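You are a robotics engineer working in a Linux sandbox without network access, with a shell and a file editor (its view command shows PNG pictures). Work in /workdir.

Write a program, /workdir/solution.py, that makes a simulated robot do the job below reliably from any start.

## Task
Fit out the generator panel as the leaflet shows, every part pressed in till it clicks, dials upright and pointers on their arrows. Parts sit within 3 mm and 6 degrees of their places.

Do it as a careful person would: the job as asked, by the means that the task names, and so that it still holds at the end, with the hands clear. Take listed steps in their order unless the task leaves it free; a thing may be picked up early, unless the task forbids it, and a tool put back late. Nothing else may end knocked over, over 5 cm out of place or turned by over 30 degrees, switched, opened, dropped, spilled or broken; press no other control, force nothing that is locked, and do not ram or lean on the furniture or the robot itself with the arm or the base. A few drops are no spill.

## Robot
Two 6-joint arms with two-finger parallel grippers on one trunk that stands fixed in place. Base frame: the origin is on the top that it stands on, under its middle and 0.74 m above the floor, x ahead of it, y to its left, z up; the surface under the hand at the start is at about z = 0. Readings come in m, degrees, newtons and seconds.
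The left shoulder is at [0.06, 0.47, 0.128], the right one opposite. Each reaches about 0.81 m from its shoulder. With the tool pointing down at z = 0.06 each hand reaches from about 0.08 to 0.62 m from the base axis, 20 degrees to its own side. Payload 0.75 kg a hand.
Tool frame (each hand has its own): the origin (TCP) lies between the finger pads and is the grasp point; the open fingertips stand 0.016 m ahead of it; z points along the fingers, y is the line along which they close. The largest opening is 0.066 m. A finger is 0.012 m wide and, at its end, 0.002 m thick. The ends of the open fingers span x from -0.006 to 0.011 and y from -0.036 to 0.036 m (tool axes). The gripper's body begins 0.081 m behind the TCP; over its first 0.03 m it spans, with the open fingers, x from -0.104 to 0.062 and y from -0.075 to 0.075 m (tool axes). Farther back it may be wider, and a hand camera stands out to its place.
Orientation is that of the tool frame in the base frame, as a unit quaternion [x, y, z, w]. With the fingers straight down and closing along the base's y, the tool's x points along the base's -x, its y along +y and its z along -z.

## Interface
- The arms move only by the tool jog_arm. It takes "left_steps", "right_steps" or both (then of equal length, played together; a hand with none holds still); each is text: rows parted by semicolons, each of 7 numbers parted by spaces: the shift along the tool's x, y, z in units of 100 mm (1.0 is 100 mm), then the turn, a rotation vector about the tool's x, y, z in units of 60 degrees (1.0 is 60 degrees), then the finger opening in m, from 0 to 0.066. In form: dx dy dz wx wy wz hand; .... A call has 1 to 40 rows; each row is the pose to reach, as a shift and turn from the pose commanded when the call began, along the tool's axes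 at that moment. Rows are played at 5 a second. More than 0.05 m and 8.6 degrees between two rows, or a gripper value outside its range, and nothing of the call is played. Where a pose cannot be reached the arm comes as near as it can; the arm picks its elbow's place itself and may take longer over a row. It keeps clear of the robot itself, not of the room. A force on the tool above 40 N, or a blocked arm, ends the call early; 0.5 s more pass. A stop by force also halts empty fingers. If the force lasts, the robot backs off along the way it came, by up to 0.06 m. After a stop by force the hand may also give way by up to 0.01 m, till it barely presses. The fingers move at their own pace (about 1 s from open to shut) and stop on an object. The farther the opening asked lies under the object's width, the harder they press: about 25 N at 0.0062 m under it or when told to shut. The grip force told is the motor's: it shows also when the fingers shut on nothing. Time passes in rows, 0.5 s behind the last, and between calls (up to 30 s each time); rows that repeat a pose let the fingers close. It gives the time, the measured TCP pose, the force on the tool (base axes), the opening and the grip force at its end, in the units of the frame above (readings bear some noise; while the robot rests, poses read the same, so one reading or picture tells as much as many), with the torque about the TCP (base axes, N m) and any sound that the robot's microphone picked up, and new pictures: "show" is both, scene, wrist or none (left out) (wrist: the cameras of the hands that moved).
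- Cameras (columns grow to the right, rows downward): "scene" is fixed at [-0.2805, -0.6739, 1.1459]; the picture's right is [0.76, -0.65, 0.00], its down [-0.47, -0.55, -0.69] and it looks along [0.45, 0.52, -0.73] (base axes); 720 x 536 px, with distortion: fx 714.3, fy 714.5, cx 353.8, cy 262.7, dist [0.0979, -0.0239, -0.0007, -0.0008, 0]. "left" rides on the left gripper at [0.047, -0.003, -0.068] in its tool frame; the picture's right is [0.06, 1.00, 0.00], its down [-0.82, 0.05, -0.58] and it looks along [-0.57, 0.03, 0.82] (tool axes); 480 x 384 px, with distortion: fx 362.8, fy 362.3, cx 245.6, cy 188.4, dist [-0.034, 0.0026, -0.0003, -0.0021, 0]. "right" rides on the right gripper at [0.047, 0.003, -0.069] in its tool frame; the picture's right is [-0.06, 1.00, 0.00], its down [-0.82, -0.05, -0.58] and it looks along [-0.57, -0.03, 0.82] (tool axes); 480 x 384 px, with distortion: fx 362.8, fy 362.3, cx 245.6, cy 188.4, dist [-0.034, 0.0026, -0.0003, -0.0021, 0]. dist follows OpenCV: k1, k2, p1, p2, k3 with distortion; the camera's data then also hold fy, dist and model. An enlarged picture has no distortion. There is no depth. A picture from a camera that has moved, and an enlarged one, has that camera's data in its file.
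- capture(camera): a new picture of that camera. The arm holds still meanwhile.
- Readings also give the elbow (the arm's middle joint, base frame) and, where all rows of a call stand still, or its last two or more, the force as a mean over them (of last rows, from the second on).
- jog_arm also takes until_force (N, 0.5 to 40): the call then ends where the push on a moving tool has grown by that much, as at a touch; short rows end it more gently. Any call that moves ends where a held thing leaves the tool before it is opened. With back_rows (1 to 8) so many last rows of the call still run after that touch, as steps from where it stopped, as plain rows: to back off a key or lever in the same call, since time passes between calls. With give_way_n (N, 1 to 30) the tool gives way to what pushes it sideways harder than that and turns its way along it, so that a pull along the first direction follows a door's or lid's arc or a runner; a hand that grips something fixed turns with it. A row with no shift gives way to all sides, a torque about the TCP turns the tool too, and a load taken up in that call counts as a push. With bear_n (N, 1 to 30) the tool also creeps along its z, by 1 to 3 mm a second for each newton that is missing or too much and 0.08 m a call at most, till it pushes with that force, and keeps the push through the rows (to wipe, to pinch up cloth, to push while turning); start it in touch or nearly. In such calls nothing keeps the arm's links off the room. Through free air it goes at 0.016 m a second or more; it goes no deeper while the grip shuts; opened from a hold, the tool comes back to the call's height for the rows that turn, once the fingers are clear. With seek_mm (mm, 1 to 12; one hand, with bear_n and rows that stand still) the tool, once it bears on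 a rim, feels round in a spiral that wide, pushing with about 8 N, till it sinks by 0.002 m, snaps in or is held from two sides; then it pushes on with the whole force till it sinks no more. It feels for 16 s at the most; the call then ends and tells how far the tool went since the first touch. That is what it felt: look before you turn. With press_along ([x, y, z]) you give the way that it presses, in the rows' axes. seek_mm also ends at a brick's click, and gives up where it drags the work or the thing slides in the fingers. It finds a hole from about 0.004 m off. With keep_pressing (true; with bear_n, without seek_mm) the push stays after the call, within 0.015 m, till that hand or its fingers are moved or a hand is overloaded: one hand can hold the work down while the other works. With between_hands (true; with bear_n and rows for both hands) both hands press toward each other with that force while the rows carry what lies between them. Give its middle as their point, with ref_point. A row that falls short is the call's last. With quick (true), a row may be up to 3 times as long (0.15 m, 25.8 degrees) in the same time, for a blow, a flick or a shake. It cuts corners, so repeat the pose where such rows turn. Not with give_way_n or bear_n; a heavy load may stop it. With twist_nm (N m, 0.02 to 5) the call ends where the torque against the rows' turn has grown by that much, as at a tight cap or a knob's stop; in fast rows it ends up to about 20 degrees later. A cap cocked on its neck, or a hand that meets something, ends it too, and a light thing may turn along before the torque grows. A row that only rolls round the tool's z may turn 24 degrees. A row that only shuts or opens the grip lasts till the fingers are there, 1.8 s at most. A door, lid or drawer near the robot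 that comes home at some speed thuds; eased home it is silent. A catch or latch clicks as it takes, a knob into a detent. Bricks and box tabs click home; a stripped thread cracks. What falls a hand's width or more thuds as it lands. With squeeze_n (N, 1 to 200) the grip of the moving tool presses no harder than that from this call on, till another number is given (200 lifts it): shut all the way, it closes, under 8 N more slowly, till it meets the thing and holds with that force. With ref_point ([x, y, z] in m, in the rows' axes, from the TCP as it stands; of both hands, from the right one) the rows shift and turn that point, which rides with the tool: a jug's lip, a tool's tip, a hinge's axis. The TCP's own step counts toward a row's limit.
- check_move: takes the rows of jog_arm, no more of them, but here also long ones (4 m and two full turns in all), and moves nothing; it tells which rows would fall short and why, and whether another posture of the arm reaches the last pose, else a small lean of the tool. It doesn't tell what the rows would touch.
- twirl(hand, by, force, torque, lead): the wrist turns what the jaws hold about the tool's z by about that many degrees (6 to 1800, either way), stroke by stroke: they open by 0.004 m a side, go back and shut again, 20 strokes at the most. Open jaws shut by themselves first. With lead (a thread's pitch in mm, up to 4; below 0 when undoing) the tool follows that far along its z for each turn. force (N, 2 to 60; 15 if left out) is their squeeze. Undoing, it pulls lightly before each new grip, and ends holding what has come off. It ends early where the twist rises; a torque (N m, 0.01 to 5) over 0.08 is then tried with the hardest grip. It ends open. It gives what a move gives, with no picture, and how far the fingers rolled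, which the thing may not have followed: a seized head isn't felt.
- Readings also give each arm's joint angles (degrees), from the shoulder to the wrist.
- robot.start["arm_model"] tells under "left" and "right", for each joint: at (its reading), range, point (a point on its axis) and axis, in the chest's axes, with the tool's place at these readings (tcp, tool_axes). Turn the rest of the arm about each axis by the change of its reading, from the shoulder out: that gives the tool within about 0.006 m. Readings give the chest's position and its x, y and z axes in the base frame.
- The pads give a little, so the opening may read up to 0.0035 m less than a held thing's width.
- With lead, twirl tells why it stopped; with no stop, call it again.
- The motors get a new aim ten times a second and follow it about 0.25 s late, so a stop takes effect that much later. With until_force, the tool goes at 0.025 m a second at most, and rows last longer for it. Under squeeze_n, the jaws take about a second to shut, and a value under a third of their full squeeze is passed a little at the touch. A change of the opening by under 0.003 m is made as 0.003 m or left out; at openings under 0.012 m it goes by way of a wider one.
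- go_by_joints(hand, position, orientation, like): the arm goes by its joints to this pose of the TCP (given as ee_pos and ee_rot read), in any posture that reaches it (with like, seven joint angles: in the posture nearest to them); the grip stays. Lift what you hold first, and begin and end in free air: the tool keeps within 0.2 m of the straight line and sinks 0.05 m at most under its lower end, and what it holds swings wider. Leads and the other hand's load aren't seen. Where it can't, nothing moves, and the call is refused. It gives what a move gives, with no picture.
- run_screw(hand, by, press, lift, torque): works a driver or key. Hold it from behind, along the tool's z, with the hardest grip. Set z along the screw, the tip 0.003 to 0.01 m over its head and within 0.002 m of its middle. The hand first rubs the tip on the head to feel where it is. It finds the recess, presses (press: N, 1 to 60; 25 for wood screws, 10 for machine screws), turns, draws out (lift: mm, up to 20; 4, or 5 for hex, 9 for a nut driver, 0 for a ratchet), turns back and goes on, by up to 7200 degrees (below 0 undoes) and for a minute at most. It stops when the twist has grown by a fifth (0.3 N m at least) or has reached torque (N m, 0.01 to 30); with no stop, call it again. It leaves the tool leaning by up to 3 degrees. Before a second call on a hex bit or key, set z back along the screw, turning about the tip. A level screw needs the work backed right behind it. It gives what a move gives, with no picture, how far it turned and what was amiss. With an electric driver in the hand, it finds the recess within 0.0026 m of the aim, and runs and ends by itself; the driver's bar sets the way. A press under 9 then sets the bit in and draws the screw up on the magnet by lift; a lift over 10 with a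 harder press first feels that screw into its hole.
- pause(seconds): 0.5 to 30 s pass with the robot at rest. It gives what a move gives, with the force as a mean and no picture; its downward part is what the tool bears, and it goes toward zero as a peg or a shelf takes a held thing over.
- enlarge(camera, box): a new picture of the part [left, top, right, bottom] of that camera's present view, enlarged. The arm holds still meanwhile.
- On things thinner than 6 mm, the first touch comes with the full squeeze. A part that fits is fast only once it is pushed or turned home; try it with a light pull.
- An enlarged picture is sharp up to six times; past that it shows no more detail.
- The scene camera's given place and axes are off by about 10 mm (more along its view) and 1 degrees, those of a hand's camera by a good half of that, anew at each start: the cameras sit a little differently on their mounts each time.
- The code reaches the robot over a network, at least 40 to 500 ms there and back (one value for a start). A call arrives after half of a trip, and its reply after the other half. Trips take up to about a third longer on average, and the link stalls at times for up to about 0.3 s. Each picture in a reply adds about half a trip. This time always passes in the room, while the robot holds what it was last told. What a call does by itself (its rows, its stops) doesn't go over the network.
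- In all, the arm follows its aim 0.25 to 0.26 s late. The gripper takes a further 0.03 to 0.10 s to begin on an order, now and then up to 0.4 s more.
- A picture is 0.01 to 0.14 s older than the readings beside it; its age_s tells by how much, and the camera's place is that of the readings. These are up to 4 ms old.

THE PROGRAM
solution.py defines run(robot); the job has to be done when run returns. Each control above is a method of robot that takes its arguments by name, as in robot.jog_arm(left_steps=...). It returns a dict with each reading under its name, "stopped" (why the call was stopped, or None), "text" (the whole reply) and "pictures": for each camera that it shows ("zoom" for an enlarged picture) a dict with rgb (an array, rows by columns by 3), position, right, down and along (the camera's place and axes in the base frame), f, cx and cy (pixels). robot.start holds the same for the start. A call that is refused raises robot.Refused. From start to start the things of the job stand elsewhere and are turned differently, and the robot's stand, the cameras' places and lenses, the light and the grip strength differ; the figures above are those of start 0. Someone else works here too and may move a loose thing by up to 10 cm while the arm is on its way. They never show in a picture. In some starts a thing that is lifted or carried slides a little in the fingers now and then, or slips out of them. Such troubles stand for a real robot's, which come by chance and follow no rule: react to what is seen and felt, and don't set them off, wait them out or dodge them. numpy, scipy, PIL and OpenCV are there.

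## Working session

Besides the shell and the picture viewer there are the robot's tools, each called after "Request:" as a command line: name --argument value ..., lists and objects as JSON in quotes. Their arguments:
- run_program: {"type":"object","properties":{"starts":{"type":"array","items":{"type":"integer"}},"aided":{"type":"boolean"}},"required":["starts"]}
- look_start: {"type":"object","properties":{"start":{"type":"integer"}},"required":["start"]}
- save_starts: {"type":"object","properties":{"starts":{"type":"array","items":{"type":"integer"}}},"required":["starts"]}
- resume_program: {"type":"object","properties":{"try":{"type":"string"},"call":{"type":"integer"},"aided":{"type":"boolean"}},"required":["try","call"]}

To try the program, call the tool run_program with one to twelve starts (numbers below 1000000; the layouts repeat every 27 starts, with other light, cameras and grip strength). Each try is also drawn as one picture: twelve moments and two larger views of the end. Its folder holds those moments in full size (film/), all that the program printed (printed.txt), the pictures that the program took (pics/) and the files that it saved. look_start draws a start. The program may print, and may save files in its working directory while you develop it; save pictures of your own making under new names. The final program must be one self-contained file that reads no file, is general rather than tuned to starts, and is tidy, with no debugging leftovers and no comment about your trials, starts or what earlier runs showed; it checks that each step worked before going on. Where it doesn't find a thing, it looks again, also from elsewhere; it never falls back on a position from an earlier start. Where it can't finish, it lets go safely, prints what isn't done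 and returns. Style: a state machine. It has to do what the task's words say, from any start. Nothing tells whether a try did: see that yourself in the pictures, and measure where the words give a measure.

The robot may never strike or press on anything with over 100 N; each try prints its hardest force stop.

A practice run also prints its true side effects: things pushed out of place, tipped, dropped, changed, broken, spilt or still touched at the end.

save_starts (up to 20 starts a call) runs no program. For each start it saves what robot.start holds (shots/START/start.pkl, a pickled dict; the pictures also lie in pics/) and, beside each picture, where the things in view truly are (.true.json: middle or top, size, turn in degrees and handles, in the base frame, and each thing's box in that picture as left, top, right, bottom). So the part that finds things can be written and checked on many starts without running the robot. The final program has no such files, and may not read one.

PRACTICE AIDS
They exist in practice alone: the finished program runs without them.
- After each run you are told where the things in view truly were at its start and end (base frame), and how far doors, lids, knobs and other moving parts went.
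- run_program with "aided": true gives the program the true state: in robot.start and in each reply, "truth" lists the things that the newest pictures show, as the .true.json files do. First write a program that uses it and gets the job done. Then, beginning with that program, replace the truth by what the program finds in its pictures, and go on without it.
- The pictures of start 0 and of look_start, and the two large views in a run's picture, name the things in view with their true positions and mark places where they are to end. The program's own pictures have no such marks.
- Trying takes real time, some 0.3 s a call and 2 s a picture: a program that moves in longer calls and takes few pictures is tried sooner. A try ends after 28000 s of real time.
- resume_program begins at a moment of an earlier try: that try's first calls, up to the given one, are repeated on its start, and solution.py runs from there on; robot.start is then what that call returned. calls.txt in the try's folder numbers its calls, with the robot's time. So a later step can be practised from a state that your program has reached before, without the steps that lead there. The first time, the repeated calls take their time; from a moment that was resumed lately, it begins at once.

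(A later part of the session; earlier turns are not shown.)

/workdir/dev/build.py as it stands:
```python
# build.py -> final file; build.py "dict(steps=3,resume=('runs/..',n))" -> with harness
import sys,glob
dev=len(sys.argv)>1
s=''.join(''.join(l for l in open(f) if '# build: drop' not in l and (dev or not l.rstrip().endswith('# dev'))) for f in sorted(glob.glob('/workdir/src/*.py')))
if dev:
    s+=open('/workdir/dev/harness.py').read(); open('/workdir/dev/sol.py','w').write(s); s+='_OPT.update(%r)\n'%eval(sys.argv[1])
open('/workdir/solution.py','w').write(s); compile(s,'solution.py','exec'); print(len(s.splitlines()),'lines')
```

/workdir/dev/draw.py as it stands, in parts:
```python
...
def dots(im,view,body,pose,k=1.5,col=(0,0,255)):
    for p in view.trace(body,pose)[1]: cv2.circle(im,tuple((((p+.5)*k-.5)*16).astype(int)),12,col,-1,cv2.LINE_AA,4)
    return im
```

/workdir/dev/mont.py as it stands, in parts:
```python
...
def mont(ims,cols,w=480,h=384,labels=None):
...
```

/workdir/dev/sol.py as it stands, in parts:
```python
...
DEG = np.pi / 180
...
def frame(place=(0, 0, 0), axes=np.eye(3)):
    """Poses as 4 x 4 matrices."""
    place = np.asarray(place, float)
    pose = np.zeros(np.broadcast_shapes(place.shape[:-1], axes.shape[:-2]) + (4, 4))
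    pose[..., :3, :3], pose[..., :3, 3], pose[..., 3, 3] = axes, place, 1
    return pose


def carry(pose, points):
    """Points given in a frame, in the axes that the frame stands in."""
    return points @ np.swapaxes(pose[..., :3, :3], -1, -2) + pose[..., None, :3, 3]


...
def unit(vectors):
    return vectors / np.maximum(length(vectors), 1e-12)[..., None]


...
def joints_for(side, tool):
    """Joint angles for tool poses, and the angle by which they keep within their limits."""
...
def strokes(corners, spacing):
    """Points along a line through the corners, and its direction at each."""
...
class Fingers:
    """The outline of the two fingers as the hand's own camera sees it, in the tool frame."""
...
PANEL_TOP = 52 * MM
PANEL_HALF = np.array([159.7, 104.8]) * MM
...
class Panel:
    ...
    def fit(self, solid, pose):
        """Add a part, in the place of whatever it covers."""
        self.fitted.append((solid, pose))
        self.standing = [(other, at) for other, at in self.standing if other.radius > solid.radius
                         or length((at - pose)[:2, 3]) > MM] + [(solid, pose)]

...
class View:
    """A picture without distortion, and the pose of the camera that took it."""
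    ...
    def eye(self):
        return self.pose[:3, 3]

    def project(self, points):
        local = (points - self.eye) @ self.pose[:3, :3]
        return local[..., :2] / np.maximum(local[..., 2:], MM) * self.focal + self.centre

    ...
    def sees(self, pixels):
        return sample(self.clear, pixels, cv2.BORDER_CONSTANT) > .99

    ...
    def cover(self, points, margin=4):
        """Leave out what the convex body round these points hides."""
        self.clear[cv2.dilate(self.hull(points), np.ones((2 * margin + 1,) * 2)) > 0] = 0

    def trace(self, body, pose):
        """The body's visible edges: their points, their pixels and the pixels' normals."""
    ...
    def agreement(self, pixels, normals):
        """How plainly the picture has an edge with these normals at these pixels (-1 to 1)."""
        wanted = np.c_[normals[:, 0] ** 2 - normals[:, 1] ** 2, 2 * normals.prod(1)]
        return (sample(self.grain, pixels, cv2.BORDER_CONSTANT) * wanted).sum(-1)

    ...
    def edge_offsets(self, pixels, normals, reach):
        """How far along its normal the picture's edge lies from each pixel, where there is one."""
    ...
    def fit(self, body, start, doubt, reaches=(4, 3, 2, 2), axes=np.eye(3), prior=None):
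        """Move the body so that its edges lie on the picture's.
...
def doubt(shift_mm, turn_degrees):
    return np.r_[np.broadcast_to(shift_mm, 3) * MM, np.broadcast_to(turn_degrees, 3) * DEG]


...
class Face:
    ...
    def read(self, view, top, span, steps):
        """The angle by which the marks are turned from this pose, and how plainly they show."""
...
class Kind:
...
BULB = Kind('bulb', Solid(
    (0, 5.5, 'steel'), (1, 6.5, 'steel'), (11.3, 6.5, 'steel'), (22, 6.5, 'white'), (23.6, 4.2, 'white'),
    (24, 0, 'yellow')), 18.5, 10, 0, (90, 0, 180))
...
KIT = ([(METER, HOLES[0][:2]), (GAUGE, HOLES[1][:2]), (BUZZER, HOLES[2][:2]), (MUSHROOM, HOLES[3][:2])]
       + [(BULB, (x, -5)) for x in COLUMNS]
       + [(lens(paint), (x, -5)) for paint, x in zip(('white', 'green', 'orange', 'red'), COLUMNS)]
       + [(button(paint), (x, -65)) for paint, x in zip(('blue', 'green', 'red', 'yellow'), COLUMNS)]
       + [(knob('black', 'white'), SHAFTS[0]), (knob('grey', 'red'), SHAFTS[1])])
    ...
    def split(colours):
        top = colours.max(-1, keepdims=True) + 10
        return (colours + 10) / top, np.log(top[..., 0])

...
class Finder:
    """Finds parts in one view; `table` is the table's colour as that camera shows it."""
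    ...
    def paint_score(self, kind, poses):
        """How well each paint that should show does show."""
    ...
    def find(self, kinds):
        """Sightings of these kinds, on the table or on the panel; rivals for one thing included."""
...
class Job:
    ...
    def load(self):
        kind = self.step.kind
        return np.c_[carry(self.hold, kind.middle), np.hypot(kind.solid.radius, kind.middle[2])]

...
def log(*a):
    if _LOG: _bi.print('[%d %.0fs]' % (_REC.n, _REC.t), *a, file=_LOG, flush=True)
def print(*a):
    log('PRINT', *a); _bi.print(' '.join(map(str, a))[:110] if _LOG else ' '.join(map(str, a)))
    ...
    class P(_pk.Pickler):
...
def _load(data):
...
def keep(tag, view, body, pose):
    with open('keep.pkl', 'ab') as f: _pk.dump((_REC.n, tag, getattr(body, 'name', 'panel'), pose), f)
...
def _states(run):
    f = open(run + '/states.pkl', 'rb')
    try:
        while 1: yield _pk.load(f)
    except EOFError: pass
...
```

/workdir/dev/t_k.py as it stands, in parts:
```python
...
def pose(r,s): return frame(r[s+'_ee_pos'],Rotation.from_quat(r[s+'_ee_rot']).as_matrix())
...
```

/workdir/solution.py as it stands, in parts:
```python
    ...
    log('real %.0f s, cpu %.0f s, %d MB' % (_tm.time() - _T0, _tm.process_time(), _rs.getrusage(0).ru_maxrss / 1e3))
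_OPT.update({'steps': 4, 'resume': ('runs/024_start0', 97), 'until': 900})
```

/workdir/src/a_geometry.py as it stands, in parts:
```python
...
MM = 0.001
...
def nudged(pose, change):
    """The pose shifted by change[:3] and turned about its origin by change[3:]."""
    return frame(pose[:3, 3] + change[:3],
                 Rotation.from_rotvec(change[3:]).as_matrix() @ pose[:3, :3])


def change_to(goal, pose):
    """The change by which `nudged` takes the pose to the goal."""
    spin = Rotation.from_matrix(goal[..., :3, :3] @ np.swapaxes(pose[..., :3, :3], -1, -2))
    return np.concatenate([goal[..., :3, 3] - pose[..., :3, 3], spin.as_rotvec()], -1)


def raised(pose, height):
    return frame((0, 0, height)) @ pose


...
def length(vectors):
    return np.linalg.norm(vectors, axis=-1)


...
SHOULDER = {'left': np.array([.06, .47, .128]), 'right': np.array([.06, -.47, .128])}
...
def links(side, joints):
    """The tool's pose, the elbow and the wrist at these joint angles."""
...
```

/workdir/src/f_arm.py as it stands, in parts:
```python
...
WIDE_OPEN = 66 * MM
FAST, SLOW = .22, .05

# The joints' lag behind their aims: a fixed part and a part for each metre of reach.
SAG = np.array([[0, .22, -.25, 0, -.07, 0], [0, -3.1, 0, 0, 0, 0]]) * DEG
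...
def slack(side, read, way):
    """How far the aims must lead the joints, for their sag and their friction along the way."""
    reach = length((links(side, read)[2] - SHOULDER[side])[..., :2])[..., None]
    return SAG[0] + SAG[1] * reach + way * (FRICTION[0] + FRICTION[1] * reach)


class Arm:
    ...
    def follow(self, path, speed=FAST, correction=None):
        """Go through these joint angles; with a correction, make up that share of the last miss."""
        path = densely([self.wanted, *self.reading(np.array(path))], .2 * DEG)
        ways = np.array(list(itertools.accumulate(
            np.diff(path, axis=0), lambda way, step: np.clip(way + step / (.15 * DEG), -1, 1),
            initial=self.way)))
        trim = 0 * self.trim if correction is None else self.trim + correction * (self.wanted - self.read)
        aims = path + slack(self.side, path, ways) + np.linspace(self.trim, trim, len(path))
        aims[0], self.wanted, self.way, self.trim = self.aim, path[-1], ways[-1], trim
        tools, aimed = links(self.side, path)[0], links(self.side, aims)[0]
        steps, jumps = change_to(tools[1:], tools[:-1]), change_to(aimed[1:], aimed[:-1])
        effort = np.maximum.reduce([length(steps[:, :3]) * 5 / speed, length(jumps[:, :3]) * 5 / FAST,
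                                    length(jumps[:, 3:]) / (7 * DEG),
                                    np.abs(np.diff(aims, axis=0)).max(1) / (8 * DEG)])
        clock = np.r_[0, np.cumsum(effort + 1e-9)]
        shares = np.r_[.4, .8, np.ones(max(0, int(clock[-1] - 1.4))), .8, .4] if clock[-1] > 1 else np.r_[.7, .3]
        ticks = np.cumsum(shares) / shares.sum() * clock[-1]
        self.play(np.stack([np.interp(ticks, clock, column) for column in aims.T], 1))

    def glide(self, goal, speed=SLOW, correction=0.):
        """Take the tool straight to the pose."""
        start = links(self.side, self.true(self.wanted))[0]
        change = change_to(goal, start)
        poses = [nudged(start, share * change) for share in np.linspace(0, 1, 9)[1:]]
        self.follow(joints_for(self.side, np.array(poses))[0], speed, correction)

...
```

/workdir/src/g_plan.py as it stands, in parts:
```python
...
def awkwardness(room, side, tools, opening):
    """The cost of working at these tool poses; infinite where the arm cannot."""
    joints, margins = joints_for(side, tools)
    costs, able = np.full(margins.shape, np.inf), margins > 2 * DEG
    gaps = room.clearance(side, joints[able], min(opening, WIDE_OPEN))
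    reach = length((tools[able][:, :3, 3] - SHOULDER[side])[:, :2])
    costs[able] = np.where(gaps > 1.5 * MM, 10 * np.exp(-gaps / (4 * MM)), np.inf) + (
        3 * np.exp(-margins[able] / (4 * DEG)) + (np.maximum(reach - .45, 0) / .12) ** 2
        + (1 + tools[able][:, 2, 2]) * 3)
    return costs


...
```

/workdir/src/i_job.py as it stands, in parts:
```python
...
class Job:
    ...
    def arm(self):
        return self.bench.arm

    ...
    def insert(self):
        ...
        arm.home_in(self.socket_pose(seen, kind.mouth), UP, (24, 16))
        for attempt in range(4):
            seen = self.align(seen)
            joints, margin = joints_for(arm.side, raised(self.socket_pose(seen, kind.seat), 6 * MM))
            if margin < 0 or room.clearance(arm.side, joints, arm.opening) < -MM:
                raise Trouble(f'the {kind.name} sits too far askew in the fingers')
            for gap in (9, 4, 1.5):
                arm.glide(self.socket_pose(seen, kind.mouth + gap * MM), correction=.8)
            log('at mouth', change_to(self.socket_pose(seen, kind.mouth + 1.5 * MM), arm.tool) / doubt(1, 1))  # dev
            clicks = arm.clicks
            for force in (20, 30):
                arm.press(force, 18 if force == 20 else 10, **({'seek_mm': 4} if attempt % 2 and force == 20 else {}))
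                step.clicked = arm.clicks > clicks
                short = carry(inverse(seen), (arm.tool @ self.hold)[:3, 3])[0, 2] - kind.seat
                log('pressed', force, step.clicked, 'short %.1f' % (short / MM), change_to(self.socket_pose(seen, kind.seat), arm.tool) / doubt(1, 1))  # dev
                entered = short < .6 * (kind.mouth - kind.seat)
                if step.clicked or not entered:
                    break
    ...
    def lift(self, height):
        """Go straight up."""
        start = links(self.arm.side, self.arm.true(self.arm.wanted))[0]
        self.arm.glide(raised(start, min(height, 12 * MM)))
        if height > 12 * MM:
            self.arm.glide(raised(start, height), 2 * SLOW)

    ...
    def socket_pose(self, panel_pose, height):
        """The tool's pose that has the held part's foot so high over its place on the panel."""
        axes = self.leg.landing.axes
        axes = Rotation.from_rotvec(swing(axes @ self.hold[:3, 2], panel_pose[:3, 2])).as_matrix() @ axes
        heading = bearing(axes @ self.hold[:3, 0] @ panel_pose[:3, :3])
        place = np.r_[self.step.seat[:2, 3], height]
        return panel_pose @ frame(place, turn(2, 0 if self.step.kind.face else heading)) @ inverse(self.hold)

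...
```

```bash
cd /workdir && cut -c1-240 runs/025_start0/log.txt
```

```text
[97 0s] == choose speed meter cpu 0
[97 0s] == examine speed meter cpu 0
[101 239s] study left [('speed meter', 0.58, 1.0), ('red lens', 0.55, 1.0)]
[101 239s] == pick speed meter cpu 3
[101 239s] leg speed meter [426. 425.  20.] 1.0 left lean 0 0.047799999999999995 0.016 gap 22.0 None [0. 0. 1.]
[103 245s] confirm share 0.77 paint 0.86 [-0.21  0.35 -0.46 -0.03  0.02 -0.03]
[107 251s] at grasp [-0.17  0.37  1.34  0.26 -0.19  0.18]
[111 256s] hold 1 share 0.63 [-0.25  0.17 -0.16 -0.49  0.48 -0.09] opening 47.0
[111 256s] == insert speed meter cpu 3
[114 266s] hold 1 share 0.69 [ 0.02  0.    0.15  0.21  0.04 -0.09] opening 47.0
[114 266s] face 0.67 turned -0.0
[114 266s] panel share 0.83 [-0.05  0.29  1.23 -0.01  0.17 -0.11]
[117 270s] hold 1 share 0.66 [-0.03  0.02 -0.03 -0.03 -0.05 -0.03] opening 47.0
[117 270s] face 0.67 turned -0.0
[117 270s] panel share 0.82 [-0.05  1.1  -1.24  0.64  0.1  -0.28]
[120 274s] at mouth [0.66 0.25 0.65 0.18 0.04 0.01]
[121 279s]    < jog_arm heard: snap
[122 280s] pressed 20 True short 1.0 [ 0.14 -0.24 -0.99  0.36  0.36 -0.07]
[125 285s] == verify speed meter cpu 4
[126 285s] verify True share 0.80 [-0.87 -0.32  0.35 -0.17  0.92 -0.11]
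[126 285s] == choose oil gauge cpu 4
[126 285s] == examine oil gauge cpu 4
[128 288s] study left [('oil gauge', 0.75, 1.0), ('blue button', 0.42, 0.1)]
[128 288s] == pick oil gauge cpu 5
[128 288s] leg oil gauge [ 441. -131.   18.] 1.0 right lean 0 0.052000000000000005 0.016 gap 22.0 None [0. 0. 1.]
[132 300s] confirm share 0.73 paint 0.88 [-2.39 -1.04 -0.1  -0.    0.01  0.  ]
[136 306s] at grasp [ 0.28 -0.67  0.66  0.07  0.19 -0.  ]
[140 312s] hold 1 share 0.73 [ 0.18 -0.34 -0.4   0.58  0.25 -0.  ] opening 50.1
[140 312s] == insert oil gauge cpu 5
[144 324s] hold 1 share 0.80 [ 0.08 -0.35  0.04  0.45  0.13 -0.  ] opening 50.1
[144 324s] face 0.76 turned -1.0
[144 324s] panel share 0.82 [-0.07  0.51 -0.27 -0.47  0.19  0.34]
[147 328s] hold 1 share 0.77 [ 0.03  0.36  0.07 -0.53 -0.01  0.  ] opening 50.1
[147 328s] face 0.74 turned 0.0
[147 328s] panel share 0.90 [-0.3   0.   -0.87 -0.52 -0.   -0.06]
[150 333s] at mouth [16.83 37.35  2.34 -1.32  0.01  1.52]
[152 339s] pressed 20 False short 25.8 [ 16.46  36.44 -26.31  -3.41   0.77   1.91]
[155 342s] hold 1 share 0.75 [-0.82  0.38 -0.82 -1.09 -1.58 -0.02] opening 50.4
[155 342s] face 0.68 turned 0.0
[155 342s] panel share 0.79 [ 0.14  0.27  0.28 -0.02 -0.11 -0.07]
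[158 347s] at mouth [ 1.4   0.64  9.69  0.78 -0.12  0.06]
[159 360s]    < jog_arm the right tool went since the first touch: [0.0008, 0.0007, -0.0012] | stopped in row 18 (right hand): the force on the tool passed its limit at 40 N (the readings are from after the stop); the commanded pose is now 
[160 361s] pressed 20 False short -0.9 [ 0.15 -0.31  0.99 -0.18  0.89  2.05]
[162 365s] pressed 30 False short -0.1 [-0.13  0.24  0.25 -1.94  1.72  2.37]
[165 370s] == verify oil gauge cpu 6
[166 370s] verify False share 0.83 [-0.27  0.53 -0.65  0.39  1.01  0.42]
[166 370s] == push oil gauge cpu 6
[172 382s]    < jog_arm heard: snap
[173 384s] pushed True [-1.6  -2.87 -0.56 -4.51  1.53  0.34]
[176 389s] == verify oil gauge cpu 6
[177 389s] verify True share 0.80 [ 0.33  0.62 -2.23  0.43  0.52 -0.06]
[177 389s] == choose buzzer cpu 6
[177 389s] == examine buzzer cpu 6
[181 401s] study left [('red lens', 0.68, 1.0), ('buzzer', 0.65, 1.0), ('black knob', 0.58, 1.0), ('bulb', 0.42, 0.0)]
[181 401s] == pick buzzer cpu 7
[181 401s] leg buzzer [274. 354.  16.] 1.0 left lean 0 0.03 0.016 gap 22.0 None [0. 0. 1.]
[183 405s] confirm share 0.93 paint 0.76 [-0.05 -0.27  0.29 -0.04  0.02  0.  ]
[187 412s] at grasp [ 0.05 -0.02  0.1  -0.39  0.02 -0.25]
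[191 417s] hold 1 share 0.88 [ 0.03 -0.04 -0.83  0.09  0.17 -0.  ] opening 28.3
[191 417s] == insert buzzer cpu 8
[193 421s] hold 1 share 0.89 [ 0.18 -0.01 -0.03  0.02  0.26 -0.  ] opening 28.3
[193 421s] panel share 0.84 [-0.43 -0.53 -0.32 -0.17 -0.09  0.03]
[196 424s] hold 1 share 0.88 [ 0.01 -0.02 -0.    0.03  0.   -0.  ] opening 28.3
[196 424s] panel share 0.82 [-0.02  0.23  0.69  0.45  0.03  0.1 ]
[199 429s] at mouth [ 0.26 -0.16  0.45 -0.09  0.15 -0.09]
[200 433s]    < jog_arm heard: snap
[201 434s] pressed 20 True short -0.2 [-0.45 -0.58  0.14  0.13  0.26  0.21]
[204 439s] == verify buzzer cpu 8
[205 439s] verify True share 0.91 [ 0.1  -0.39 -0.6   0.31 -1.04 -0.03]
[205 439s] == choose mushroom button cpu 8
[205 439s] == examine mushroom button cpu 8
[207 443s] study left [('mushroom button', 0.78, 1.0), ('white lens', 0.61, 1.0)]
[207 443s] == pick mushroom button cpu 9
[207 443s] leg mushroom button [ 263. -167.   23.] 1.0 right lean -30 0.04 0.016 gap 15.3 None [0. 0. 1.]
[210 453s] confirm share 1.00 paint 0.79 [-2.71 -0.63  0.04  0.   -0.01 -0.  ]
[214 459s] at grasp [ 1.35 -0.19  0.52  0.01 -0.12 -0.1 ]
[218 464s] hold 1 share 0.97 [ 0.52  0.02  0.25 -0.03  1.58 -0.02] opening 38.4
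[218 464s] == insert mushroom button cpu 9
[220 469s] hold 1 share 1.00 [-0.87 -0.   -0.11  0.08 -0.92  0.04] opening 38.4
[220 469s] panel share 0.89 [-0.36  1.58 -0.7  -0.26  0.74  0.47]
[223 473s] hold 1 share 1.00 [-0.28 -0.04 -0.14  0.05 -0.46  0.03] opening 38.4
[223 473s] panel share 0.86 [ 0.39 -0.59 -0.42 -0.25  0.27  0.07]
[226 477s] at mouth [ 0.07  0.59  0.2   0.06 -0.03  0.49]
[227 482s]    < jog_arm heard: snap
[228 483s] pressed 20 True short -2.9 [ 0.98 -0.58  3.04 -1.35 -1.1  -0.1 ]
[231 487s] == verify mushroom button cpu 9
[232 487s] verify True share 1.00 [ 0.16  0.05 -2.44 -0.17 -0.18 -0.05]
[232 487s] == choose bulb cpu 9
[232 487s] real 447 s, cpu 9 s, 247 MB
```

```bash
cd /workdir && cat > dev/calls.py <<'E'
import sys; sys.path[:0]=['/workdir/dev']
from sol import *; from io_ import *
from builtins import print
np.set_printoptions(suppress=True,precision=1,linewidth=200)
run,a,b=sys.argv[1],int(sys.argv[2]),int(sys.argv[3]); L=rec(run)
n0=int(open(run+'/log.txt').read(9)[1:].split()[0]); n0=0 if n0<=2 else n0
for k,(name,arg,r) in enumerate(L[1:],n0+1):
    if a<=k<=b and name!='enlarge':
        side='left' if 'left_steps' in arg or arg.get('hand')=='left' else 'right'
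        rows=arg.get(side+'_steps','').split(';'); T=frame(r[side+'_ee_pos'],Rotation.from_quat(r[side+'_ee_rot']).as_matrix())
        print(k,name,side,len(rows),'last',' '.join('%.3f'%float(x) for x in rows[-1].split()),'| pos',np.array(r[side+'_ee_pos'])*1e3,'q',joints_for(side,T)[0]/DEG,'F',np.array(r[side+'_ft_force']),'open %.1f'%(r[side+'_opening']*1e3),r['stopped'] or '',{k:v for k,v in arg.items() if k in('bear_n','seek_mm')} or '')
E
python3 dev/calls.py runs/025_start0 139 162
```

```text
139 jog_arm right 4 last -0.018 0.017 -0.340 -0.000 -0.001 0.005 0.044 | pos [ 441.9 -132.7   86.2] q [ 42.8  32.8  69.1  -3.4  77.1 114.3] F [-1.1 -2.2 -8.8] open 50.1  
141 jog_arm right 19 last 0.965 -0.255 -0.578 0.029 0.023 -1.916 0.044 | pos [385.1 -50.4 160.7] q [53.6 37.5 46.8 -3.7 95.1  9.7] F [-13.  -20.7  -8.2] open 50.1  
142 jog_arm right 16 last 0.083 1.008 -0.061 0.004 -0.010 -1.861 0.044 | pos [309.8  17.2 159. ] q [ 64.2  44.   35.3  -3.7 100.3 -91.5] F [-11.9 -25.8 -10.2] open 50.1  
143 jog_arm right 11 last -0.540 -0.244 0.276 0.006 -0.001 -0.909 0.044 | pos [271.2  61.6 128.2] q [  69.7   55.8   18.7   -4.   105.1 -141.4] F [ -6.  -16.8  -3.6] open 50.1  
145 jog_arm right 4 last 0.011 -0.018 0.116 -0.009 -0.004 -0.024 0.044 | pos [272.1  65.  116.6] q [  69.7   58.    16.6   -4.1  105.3 -142.6] F [ -5.  -14.4  -2.8] open 50.1  
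146 jog_arm right 2 last 0.003 -0.002 0.055 -0.001 -0.003 -0.004 0.044 | pos [272.6  64.5 104.2] q [  69.7   58.1   19.    -4.2  103.9 -142.9] F [ 4.  10.9  2.9] open 50.1  
148 jog_arm right 2 last -0.014 -0.008 0.013 0.013 0.001 0.003 0.044 | pos [272.2  64.3  96.9] q [  69.6   56.3   23.9   -3.8  100.8 -142.7] F [ 9.5 24.3  6.4] open 50.1  
149 jog_arm right 4 last -0.057 0.038 0.012 0.006 0.006 0.003 0.044 | pos [269.8  59.1  96.8] q [  69.6   51.1   33.8   -3.6   95.3 -142.4] F [10.3 28.1  7.6] open 50.1  
150 jog_arm right 4 last -0.211 0.149 0.096 0.001 -0.003 0.003 0.044 | pos [260.1  36.4  97.1] q [  69.7   41.1   52.5   -3.3   85.6 -141.3] F [ 9.4 22.9  9.2] open 50.1  
151 jog_arm right 18 last 0.000 0.000 0.000 0.000 -0.000 0.000 0.044 | pos [260.2  36.9  96.4] q [  69.7   39.2   56.    -3.4   81.8 -140.9] F [ 1.6  9.  24.7] open 50.4  {'bear_n': 20}
152 go_by_joints right 1 last  | pos [260.3  36.9  96.4] q [  69.6   39.1   56.2   -3.3   81.6 -141. ] F [-1.8 -3.3 -2.2] open 50.4  
153 jog_arm right 4 last 0.025 -0.001 -0.240 0.012 0.016 0.004 0.044 | pos [260.6  36.3 107.9] q [  69.7   39.    54.1   -3.5   84.1 -140.9] F [ 2.4  6.7 -2.8] open 50.4  
154 jog_arm right 2 last 0.003 0.001 -0.040 -0.000 0.000 0.001 0.044 | pos [260.8  36.2 109.1] q [  69.7   39.1   53.8   -3.6   84.4 -141. ] F [-1.6 -3.4 -8.6] open 50.4  
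156 jog_arm right 8 last 0.277 -0.235 0.274 -0.042 -0.035 -0.018 0.044 | pos [275.5  72.7 106.6] q [  69.7   57.    20.7   -3.9  100.4 -142.6] F [ -7.  -21.7  -5.1] open 50.4  
157 jog_arm right 2 last 0.019 -0.001 -0.157 0.016 0.025 -0.002 0.044 | pos [276.6  74.8 122.6] q [  69.7   59.6   12.4   -4.3  104.5 -143.1] F [-3.3 -8.2 -0.4] open 50.4  
158 jog_arm right 2 last -0.040 0.010 0.193 -0.014 -0.021 -0.003 0.044 | pos [274.3  72.5  89.5] q [  69.9   57.    23.9   -4.3   98.2 -142.6] F [ -3.1 -12.5  -5.5] open 50.4  
159 jog_arm right 18 last 0.000 0.000 0.000 -0.000 0.000 -0.000 0.044 | pos [275.8  73.4  68.7] q [  70.    53.9   33.9   -4.9   90.1 -140.3] F [ 9.4 25.6  8.8] open 50.1 stopped in row 18 (right hand): the force on the tool passed its limit at 40 N (the readings are from after the stop); the commanded pose is now the measured one {'bear_n': 20, 'seek_mm': 4}
160 go_by_joints right 1 last  | pos [275.7  73.2  68.9] q [  70.    53.8   34.1   -4.9   90.  -140.4] F [ -8.  -19.5  -5.3] open 50.1  
161 jog_arm right 10 last 0.000 0.000 0.000 0.000 -0.000 0.000 0.044 | pos [275.8  73.2  68.7] q [  70.1   50.7   40.2   -5.1   85.  -139.9] F [-0.7  3.7 34.2] open 50.4  {'bear_n': 30}
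162 go_by_joints right 1 last  | pos [276.   72.8  69.8] q [  70.    50.8   39.8   -5.1   85.4 -139.9] F [ -8.1 -20.9  -6.1] open 50.4  
```

```bash
cd /workdir && python3 - <<'E'
import re
def sub(f,a,b,n=1):
    s=open('src/'+f).read(); assert s.count(a)>=1,(f,a); open('src/'+f,'w').write(s.replace(a,b,n))
sub('a_geometry.py','''    """The pose shifted by change[:3] and turned about its origin by change[3:]."""
    return frame(pose[:3, 3] + change[:3],
                 Rotation.from_rotvec(change[3:]).as_matrix() @ pose[:3, :3])''','''    """The pose shifted by change[:3] and turned about its origin by change[3:]."""
    return frame(pose[..., :3, 3] + change[..., :3],
                 Rotation.from_rotvec(change[..., 3:]).as_matrix() @ pose[..., :3, :3])''')
sub('f_arm.py','''        trim = 0 * self.trim if correction is None else self.trim + correction * (self.wanted - self.read)
        aims = path + slack(self.side, path, ways) + np.linspace(self.trim, trim, len(path))
''','''        miss = change_to(*links(self.side, np.array([self.wanted, self.read]))[0])
        trim = np.zeros(6) if correction is None else np.clip(self.trim + correction * miss, -MOST_TRIM, MOST_TRIM)
        leading = links(self.side, path + slack(self.side, path, ways))[0]
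        aims = joints_for(self.side, nudged(leading, np.linspace(self.trim, trim, len(path))))[0]
''')
sub('f_arm.py','''FAST, SLOW = .22, .05
''','''FAST, SLOW = .22, .05
MOST_TRIM = doubt(10, 3)
''')
sub('f_arm.py','''        poses = [nudged(start, share * change) for share in np.linspace(0, 1, 9)[1:]]
        self.follow(joints_for(self.side, np.array(poses))[0], speed, correction)''','''        self.follow(joints_for(self.side, nudged(start, np.linspace(0, change, 9)[1:]))[0], speed, correction)''')
sub('g_plan.py','''    reach = length((tools[able][:, :3, 3] - SHOULDER[side])[:, :2])
''','''    bend = joints_for(side, raised(tools[able], 40 * MM))[0][:, 2]
''')
sub('g_plan.py','''(np.maximum(reach - .45, 0) / .12) ** 2''','''8 * np.exp((11 * DEG - bend) / (14 * DEG))''')
sub('i_job.py','''            log('at mouth', change_to(self.socket_pose(seen, kind.mouth + 1.5 * MM), arm.tool) / doubt(1, 1))  # dev
''','''            miss = change_to(self.socket_pose(seen, kind.mouth + 1.5 * MM), arm.tool)
            log('at mouth', miss / doubt(1, 1))  # dev
            if length(miss[:2]) > 3 * MM:
                self.lift(16 * MM)
                continue
''')
E
cat > dev/sub.py <<'E'
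def sub(f,a,b,n=1):
    s=open('/workdir/src/'+f).read(); assert s.count(a)>=1,(f,a); open('/workdir/src/'+f,'w').write(s.replace(a,b,n))
E
python3 dev/build.py "dict(steps=6,resume=('runs/025_start0',232),until=1100)"
```

```text
1949 lines
```

Request:
resume_program --try "runs/025_start0" --call 232

```text
start 0: the program ran to its end; ended at 790 s after 172 calls; force stops 1, the hardest at 40 N; side effects: none; picture: runs/026_start0/film.png
truly, at the start (base frame, m): generator panel middle [0.24, 0.128, 0.033], turned 179.0 degrees; square speed meter middle [0.43, 0.423, 0.02], turned -36.0 degrees; round oil gauge middle [0.443, -0.134, 0.02], turned -105.0 degrees; alarm buzzer middle [0.278, 0.352, 0.017], turned 99.0 degrees; red mushroom button middle [0.265, -0.169, 0.024], turned 39.0 degrees; panel bulb middle [0.182, 0.301, 0.007], turned 164.0 degrees; panel bulb middle [0.311, -0.058, 0.007], turned -119.0 degrees; panel bulb middle [0.453, 0.178, 0.007], turned 123.0 degrees; panel bulb middle [0.332, 0.28, 0.007], turned -160.0 degrees; white lamp lens middle [0.236, -0.078, 0.014], turned 117.0 degrees; green lamp lens middle [0.416, 0.282, 0.014], turned 5.0 degrees; orange lamp lens middle [0.362, -0.158, 0.014], turned 8.0 degrees; red lamp lens middle [0.302, 0.444, 0.014], turned -50.0 degrees; blue push button middle [0.415, -0.03, 0.013], turned -25.0 degrees; green push button middle [0.569, 0.459, 0.013], turned -81.0 degrees; red push button middle [0.199, -0.148, 0.013], turned 158.0 degrees
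truly, at the end (base frame, m): generator panel middle [0.24, 0.128, 0.033], turned 179.0 degrees; square speed meter middle [0.356, 0.066, 0.044], turned 179.0 degrees; round oil gauge middle [0.28, 0.067, 0.044], turned 179.0 degrees; alarm buzzer middle [0.208, 0.069, 0.049], turned 38.0 degrees; red mushroom button middle [0.126, 0.07, 0.056], turned -38.0 degrees; panel bulb middle [0.313, 0.132, 0.064], turned -175.0 degrees; panel bulb middle [0.311, -0.058, 0.007], turned -119.0 degrees; panel bulb middle [0.453, 0.178, 0.007], turned 123.0 degrees; panel bulb middle [0.368, 0.131, 0.064], turned -112.0 degrees; white lamp lens middle [0.236, -0.078, 0.014], turned 117.0 degrees; green lamp lens middle [0.416, 0.282, 0.014], turned 5.0 degrees; orange lamp lens middle [0.362, -0.158, 0.014], turned 8.0 degrees; red lamp lens middle [0.302, 0.444, 0.014], turned -50.0 degrees; blue push button middle [0.415, -0.03, 0.013], turned -25.0 degrees; green push button middle [0.569, 0.459, 0.013], turned -81.0 degrees; red push button middle [0.199, -0.148, 0.013], turned 158.0 degrees
```

```bash
cd /workdir && cut -c1-200 runs/026_start0/log.txt
```

```text
[232 0s] == choose bulb cpu 1
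[232 0s] == examine bulb cpu 1
[235 496s] study left [('black knob', 0.6, 1.0), ('green lens', 0.55, 1.0), ('bulb', 0.37, 0.0)]
[235 496s] == pick bulb cpu 2
[235 496s] leg bulb [327. 282.   6.] 0.0 left lean -15 0.013000000000000001 0.016 gap 14.0 [0.44 0.39 0.  ] [-0.87 -0.5   0.  ]
[237 501s] confirm share 0.75 paint 0.77 [-0.36  0.46  0.53  0.   -0.   -0.18]
[241 508s] at grasp [ 0.1  -0.04  0.17 -0.17 -0.13 -0.02]
[245 513s] hold 1 share 0.81 [ 0.69 -0.41 -0.35  0.2  -0.73 -0.71] opening 11.8
[245 513s] == set_down bulb cpu 3
[248 521s] hold 1 share 0.74 [-0.1   0.05  0.13  0.05 -0.1  -0.17] opening 11.5
[251 526s] at landing [-0.86 -0.02 -0.91  0.15  0.28 -0.  ] tilt 90.2
[254 531s] == choose bulb cpu 3
[254 531s] == examine bulb cpu 3
[256 533s] study left [('black knob', 0.56, 1.0), ('green lens', 0.51, 1.0)]
[258 537s] study left [('black knob', 0.53, 1.0), ('bulb', 0.39, 0.0)]
[258 537s] == pick bulb cpu 4
[258 537s] leg bulb [450. 390.   6.] 0.0 left lean -40 0.013000000000000001 0.016 gap 17.7 [0.44 0.39 0.  ] [0. 0. 1.]
[260 541s] confirm share 0.66 paint 0.61 [ 0.78  0.27  0.44 -0.    0.   -0.95]
[264 548s] at grasp [-0.39 -0.21 -0.71  0.1  -0.22  0.15]
[268 552s] hold 1 share 0.88 [-0.8  -0.13 -0.6   0.57 -2.15 -0.64] opening 11.8
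[268 552s] == set_down bulb cpu 5
[271 561s] hold 1 share 0.90 [ 0.52  0.03 -0.85 -0.12  1.96  0.14] opening 11.8
[274 565s] at landing [-0.17  1.14 -0.45  0.    0.24  0.61] tilt 0.2
[277 570s] == choose bulb cpu 5
[277 570s] == examine bulb cpu 5
[280 576s] study left [('red lens', 0.58, 1.0), ('green lens', 0.57, 1.0), ('black knob', 0.56, 1.0), ('bulb', 0.36, 1.0)]
[280 576s] == pick bulb cpu 6
[280 576s] leg bulb [442. 390.  12.] 1.0 left lean 0 0.013000000000000001 0.016 gap 20.0 None [0. 0. 1.]
[283 584s] confirm share 0.79 paint 0.56 [-0.48  0.25 -0.4   0.01 -0.   -0.  ]
[287 590s] at grasp [-0.37  0.42  0.31 -0.14  0.01  0.03]
[291 595s] hold 1 share 0.90 [-0.01  0.11 -0.35 -0.4  -0.25 -0.  ] opening 11.8
[291 595s] == insert bulb cpu 6
[293 599s] hold 1 share 0.97 [ 0.03  0.04 -0.04 -0.1   0.1  -0.  ] opening 11.8
[293 599s] panel share 0.83 [-0.66  0.65  0.04  0.69  0.13 -0.15]
[296 603s] hold 1 share 0.93 [ 0.01 -0.08  0.01  0.16  0.07  0.  ] opening 11.8
[296 603s] panel share 0.83 [ 0.3  -0.19 -0.28  0.4   0.14  0.08]
[299 607s] at mouth [ 0.93  0.75 -0.09  0.16 -0.02 -0.11]
[301 613s] pressed 20 False short -1.5 [0.6  1.03 1.56 0.66 0.45 0.1 ]
[303 617s] pressed 30 False short -1.3 [0.81 0.67 1.44 1.72 1.49 0.12]
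[306 621s] == verify bulb cpu 6
[307 621s] verify False share 0.80 [-0.15  0.23  0.55  1.27 -0.23  0.17]
[307 621s] == push bulb cpu 7
[313 633s]    < jog_arm heard: snap
[314 634s] pushed True [-1.74  0.59  0.4   1.5   1.24 -0.04]
[317 640s] == verify bulb cpu 7
[318 640s] verify True share 0.85 [ 0.03  0.17  0.03  1.   -0.07  0.23]
[318 640s] == choose bulb cpu 7
[318 640s] == examine bulb cpu 7
[318 640s] == choose bulb cpu 7
[318 640s] == examine bulb cpu 7
[320 643s] study left [('black knob', 0.49, 1.0), ('bulb', 0.36, 0.0)]
[320 643s] == pick bulb cpu 8
[320 643s] leg bulb [177. 302.   6.] 0.0 left lean 0 0.013000000000000001 0.016 gap 14.0 [0.26 0.33 0.  ] [0.87 0.5  0.  ]
[322 648s] confirm share 0.90 paint 0.63 [-0.32  0.36  0.55 -0.   -0.01 -0.77]
[326 654s] at grasp [ 0.33 -0.56  0.48 -0.4   0.14  0.04]
[330 660s] hold 1 share 0.97 [ 0.01 -0.14  0.58  0.   -0.26 -0.61] opening 11.5
[330 660s] == set_down bulb cpu 8
[332 663s] hold 1 share 0.76 [ 0.21 -0.02 -0.59 -0.01 -0.74  0.46] opening 11.5
[335 668s] at landing [-1.13  0.35 -0.61  0.1   0.1  -0.33] tilt 90.0
[338 673s] == choose bulb cpu 9
[338 673s] == examine bulb cpu 9
[340 675s] study left [('red lens', 0.66, 1.0), ('black knob', 0.58, 1.0), ('bulb', 0.29, -0.0)]
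[342 678s] study left [('red lens', 0.56, 1.0), ('black knob', 0.5, 1.0)]
[344 684s] study left [('green lens', 0.57, 1.0), ('bulb', 0.32, 0.0)]
[344 684s] == pick bulb cpu 10
[344 684s] leg bulb [255. 331.   6.] 0.0 left lean -40 0.013000000000000001 0.016 gap 19.4 [0.26 0.3  0.  ] [0. 0. 1.]
[346 688s] confirm share 0.76 paint 0.58 [ 0.06 -1.76  0.38  0.   -0.    5.17]
[350 695s] at grasp [ 0.51 -0.14  0.99  0.03 -0.16  0.13]
[354 700s] hold 1 share 0.76 [ 0.02 -0.11  0.4   0.12 -0.72 -0.14] opening 11.8
[354 700s] == set_down bulb cpu 10
[357 707s] hold 1 share 0.64 [ 0.78 -0.02 -1.81 -0.18  1.4   0.22] opening 11.8
[360 712s] at landing [-0.22  0.23 -0.48  0.36  0.02  0.15] tilt 0.4
[363 717s] == choose bulb cpu 11
[363 717s] == examine bulb cpu 11
[365 722s] study left [('bulb', 0.35, 1.0)]
[365 722s] == pick bulb cpu 11
[365 722s] leg bulb [260. 298.  12.] 1.0 left lean 0 0.013000000000000001 0.016 gap 22.0 None [0. 0. 1.]
[368 729s] confirm share 0.82 paint 0.57 [-0.58  0.57 -0.5   0.   -0.    0.  ]
[372 736s] at grasp [-0.26  0.22  0.59 -0.18  0.13  0.07]
[376 740s] hold 1 share 0.83 [-0.45 -0.01  0.1  -0.06 -0.31 -0.  ] opening 11.8
[376 740s] == insert bulb cpu 11
[379 748s] hold 1 share 0.64 [ 1.3  -0.16  0.37  0.33  6.06 -0.03] opening 11.8
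[379 748s] panel share 0.84 [-0.23  0.08 -0.32  0.69  0.12 -0.14]
[382 752s] hold 1 share 0.87 [-1.55  0.19  0.35 -0.26 -5.51  0.  ] opening 11.8
[382 752s] panel share 0.81 [-0.08 -0.11 -0.62  0.1  -0.26  0.02]
[385 756s] at mouth [-0.01  0.32 -1.21  0.31  0.09 -0.22]
[387 762s] pressed 20 False short -2.7 [ 0.27  0.65  2.72  0.73  0.15 -0.01]
[389 766s] pressed 30 False short -2.5 [0.5  0.3  2.62 2.11 1.18 0.26]
[392 770s] == verify bulb cpu 12
[393 770s] verify False share 0.82 [-0.26 -0.25  0.3   0.97 -0.2   0.16]
[393 770s] == push bulb cpu 12
[399 782s]    < jog_arm heard: snap
[400 784s] pushed True [-1.36  1.05  0.76  1.22  0.85 -0.  ]
[403 789s] == verify bulb cpu 12
[404 789s] verify True share 0.90 [-0.06  0.26 -0.15  1.39  0.16  0.13]
[404 789s] == choose bulb cpu 12
[404 789s] real 662 s, cpu 12 s, 244 MB
```

```bash
cd /workdir && cat > dev/kept.py <<'E'
# kept.py run n1 n2 ... -> v/m.jpg : views with the fitted models
import sys; sys.path[:0]=['/workdir/dev']
from sol import *; from sol import _states,_load; from io_ import *; from draw import *; from mont import mont
from builtins import print
np.set_printoptions(suppress=True,precision=2,linewidth=200)
KINDS={k.name:k for k,_ in KIT}
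def kept(run):
    f=open(run+'/keep.pkl','rb'); L=[]
    try:
        while 1: L.append(pickle.load(f))
    except EOFError: pass
    return L
class Run:
    def __init__(s,run):
        s.run=run; s.K=kept(run); V=[e for e in s.K if e[1]=='view']; P=sorted(glob.glob(run+'/pics/*_zoom.png'),key=lambda p:int(p.split('/')[-1].split('_')[0]))[-len(V):]
        s.V={e[0]:(p,e[2],*e[3]) for e,p in zip(V,P)}; s.S=list(_states(run))
    def view(s,n):
        p,side,pose,tool,opening,table=s.V[n]; v=View(pic(p),pose)
        for h in Fingers(opening).hulls: v.cover(carry(tool,h),3)
        v.table,v.tool,v.side=table,tool,side; return v
    def job(s,n): return _load([e for e in s.S if e[0]<=n][-1][2])
    def draw(s,n,k=1.5,marks=True):
        v=s.view(n); im=img(v,k)
        for e in s.K:
            if e[0]==n and e[1]!='view' and marks: dots(im,v,s.job(n).bench.panel if e[2]=='panel' else KINDS[e[2]].solid,e[3],k,(0,255,255) if e[2]=='panel' else (0,0,255))
        return im
if __name__=='__main__':
    R=Run(sys.argv[1]); ns=list(map(int,sys.argv[2:])); c=2 if len(ns)<5 else 3; w=720 if c==2 else 480
    cv2.imwrite('/workdir/v/m.jpg',mont([R.draw(n,w/480) for n in ns],c,w,int(w*.8),ns),[cv2.IMWRITE_JPEG_QUALITY,90])
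E
python3 dev/kept.py runs/026_start0 256 258 340 342 344 365 379 382 393
```

```text
(no output)
```

View /workdir/v/m.jpg

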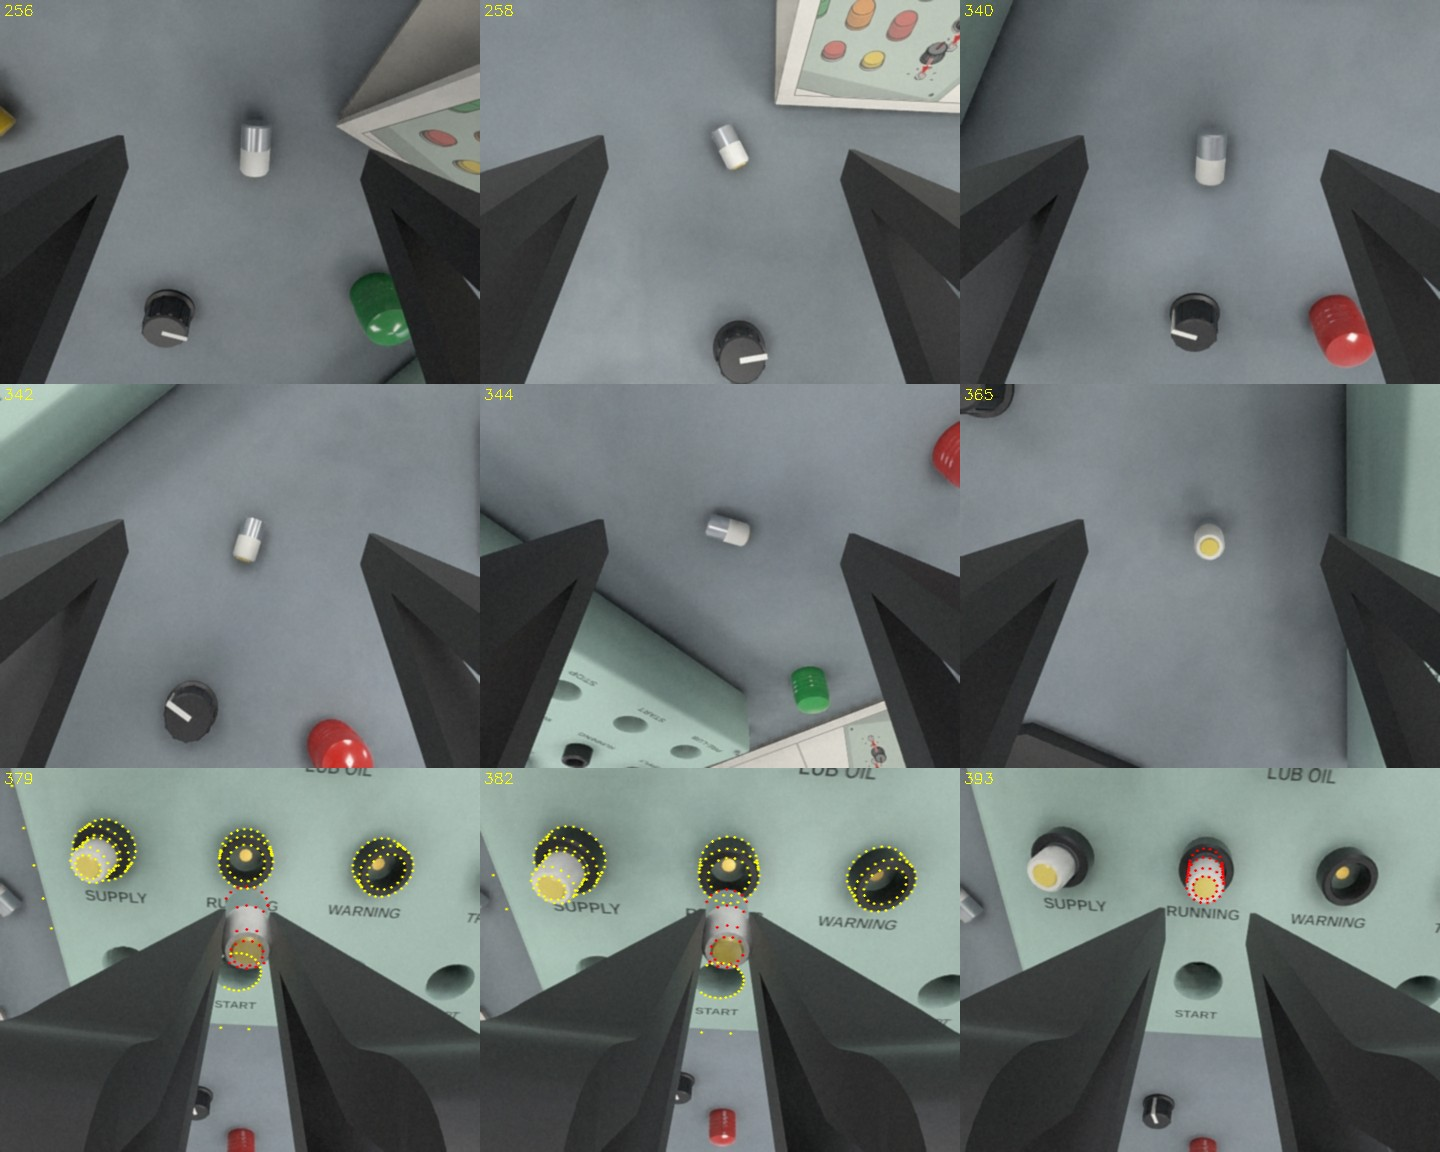

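```bash
cd /workdir && cat > dev/t_b.py <<'E'
from kept import *
R=Run('runs/026_start0')
for n in (235,256,258,320,340,342,344,280,365):
    v=R.view(n); F=Finder(v,v.table,R.job(n).bench.panel)
    import sol; sol.LIKELY=.05
    for s in F.find([BULB])[:2]:
        _,px,nr=v.trace(BULB.solid,s.pose)
        print(n,'score %.2f paint %.2f edges %.2f up %.1f'%(s.score,F.paint_score(BULB,s.pose),v.agreement(px,nr).mean(),s.pose[2,2]),v.project(s.middle),s.middle/MM)
E
python3 dev/t_b.py; cat > dev/t_edge.py <<'E'
from kept import *
for run in ('runs/024_start0','runs/025_start0','runs/026_start0'):
    R=Run(run)
    for n in R.V:
        e=[e for e in R.K if e[0]==n and e[1]=='panel']
        if not e and not(run[5:8]=='024' and n<34): continue
        v=R.view(n); P=R.job(n+ (0 if e else 999)).bench.panel
        for h in R.K:
            if h[0]==n and h[1]=='hold': v.cover(carry(h[3],KINDS[h[2]].solid.rims[0]),3)
        full=P.flat; keepm=(np.abs(full[0][:,:2])<PANEL_HALF-1e-4).all(1); P.flat=(full[0][keepm],full[1][keepm])
        pose,_,sh=v.fit(P,e[0][3] if e else P.pose,doubt(5,1),(10,7,5,4,3,2,2)); out=[]
        for a,b in zip(P.corners,P.corners[1:]):
            pts=carry(pose,strokes(np.array([a,b]),8*MM)[0]); o=pose[:3,:3]@np.round((a+b)/2/np.r_[PANEL_HALF,1])
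            px=v.project(pts); ok=v.sees(px)
            if ok.sum()<3: out.append('     -     '); continue
            t=unit(v.project(pts+1e-4*pose[:3,:3]@unit(b-a))-px); nr=t[:,::-1]*(1,-1); g=((v.project(pts+1e-3*o)-px)*nr).sum(1)
            off,f=v.edge_offsets(px,nr,14); ok&=f
            out.append('%5.1f (%3.0f)'%(np.median((off/g)[ok]),np.median(np.arctan2((v.eye-pts[ok])@o,v.eye[2]-PANEL_TOP))/DEG))
        print(n,'%.2f'%sh,'h %.0f'%((v.eye[2]-PANEL_TOP)/MM),*out)
E
python3 dev/t_edge.py
```

```text
235 score 0.37 paint 0.80 edges 0.41 up 0.0 [241.37 153.06] [327.27 282.05   6.4 ]
235 score 0.10 paint 0.68 edges 0.20 up 0.0 [ 89.05 344.8 ] [497.59 350.81   6.33]
256 score 0.21 paint 0.69 edges 0.22 up 0.0 [252.96 147.59] [449.73 390.68   6.4 ]
258 score 0.39 paint 0.72 edges 0.46 up 0.0 [249.45 146.96] [449.99 390.13   6.38]
258 score 0.16 paint 0.62 edges 0.20 up 0.0 [257.72 163.81] [440.71 384.95   6.41]
320 score 0.36 paint 0.84 edges 0.36 up 0.0 [247.22 150.43] [177.23 301.77   6.4 ]
320 score 0.06 paint 0.22 edges 0.13 up -0.0 [179.54 364.35] [343.33 372.23   6.35]
340 score 0.29 paint 0.76 edges 0.28 up -0.0 [252.4  158.19] [254.94 331.43   6.34]
340 score 0.07 paint 0.69 edges 0.07 up -1.0 [249.69 182.04] [263.5  335.53  11.61]
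342 score 0.14 paint 0.67 edges 0.15 up -0.0 [249.9 156.9] [254.57 330.9    6.36]
344 score 0.32 paint 0.66 edges 0.34 up 0.0 [247.08 145.08] [254.71 331.11   6.4 ]
280 score 0.36 paint 0.52 edges 0.58 up 1.0 [242.23 148.15] [442.19 389.62  11.93]
280 score 0.05 paint 0.42 edges 0.18 up -0.0 [268.85  35.28] [489.04 353.98   6.42]
365 score 0.35 paint 0.47 edges 0.60 up 1.0 [248.37 153.38] [260.12 297.92  11.91]
5 0.42 h 386   4.9 ( -4)  -2.9 (-29) -14.8 (-25)   5.6 (-15)
7 0.38 h 319   1.5 ( -5)  -1.5 (-26)  -7.9 (-30)  -1.8 (-27)
11 0.39 h 198   0.6 (-27)      -       -6.8 (-29)   4.9 (-34)
13 0.91 h 250   2.0 (  1)      -       -2.5 (-41)  -0.8 (-49)
15 0.90 h 206  -0.2 (-56)  -0.0 ( -0)  -1.4 ( 25)  -1.0 (-57)
17 0.93 h 237  -0.3 (-29)  -1.5 (-22)  -2.0 (-19)      -     
19 0.88 h 207  -0.5 (-58)      -       -1.2 ( 29)  -0.3 (-20)
22 0.25 h 271  -1.9 (-17)  -2.1 (-31)  -0.7 (-25)  -3.7 (-31)
24 0.88 h 197  -0.2 (-18)      -           -           -     
27 0.89 h 252   1.3 ( 12)      -       -2.7 (-46)  -0.5 (-32)
29 0.88 h 207   1.7 ( 33)  -1.5 (-38)  -2.8 (-59)  -0.7 (-37)
31 0.85 h 206   1.7 ( 27)   1.7 (  3)  -3.0 (-57)  -1.0 (-58)
33 0.81 h 171   0.9 ( 14)      -       -2.5 (-56)  -0.7 (-50)
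114 0.93 h 148      -       -1.1 (-15)  -2.8 (-56)      -     
117 0.90 h 128      -       -0.8 (-16)  -3.4 (-59)      -     
144 0.85 h 144   0.7 (-20)      -           -       -1.8 (-59)
147 0.88 h 119  -0.1 (-25)      -           -       -1.3 (-64)
155 1.00 h 127   0.7 ( -9)      -           -           -     
193 0.83 h 138   0.0 (-11)  -1.5 (-60)      -           -     
196 0.83 h 121  -0.2 (-13)  -0.3 (-63)      -           -     
220 0.89 h 163   0.5 (-17)      -           -        0.3 (-14)
223 0.87 h 144  -0.3 (-20)      -           -       -0.4 (-17)
293 0.79 h 140      -       -0.5 (-12)  -3.6 (-46)      -     
296 0.84 h 122      -       -0.5 (-13)  -3.8 (-50)      -     
379 0.83 h 141      -       -1.3 (-30)  -3.3 (-46)      -     
382 0.82 h 118      -       -1.8 (-34)  -3.6 (-53)      -     
```

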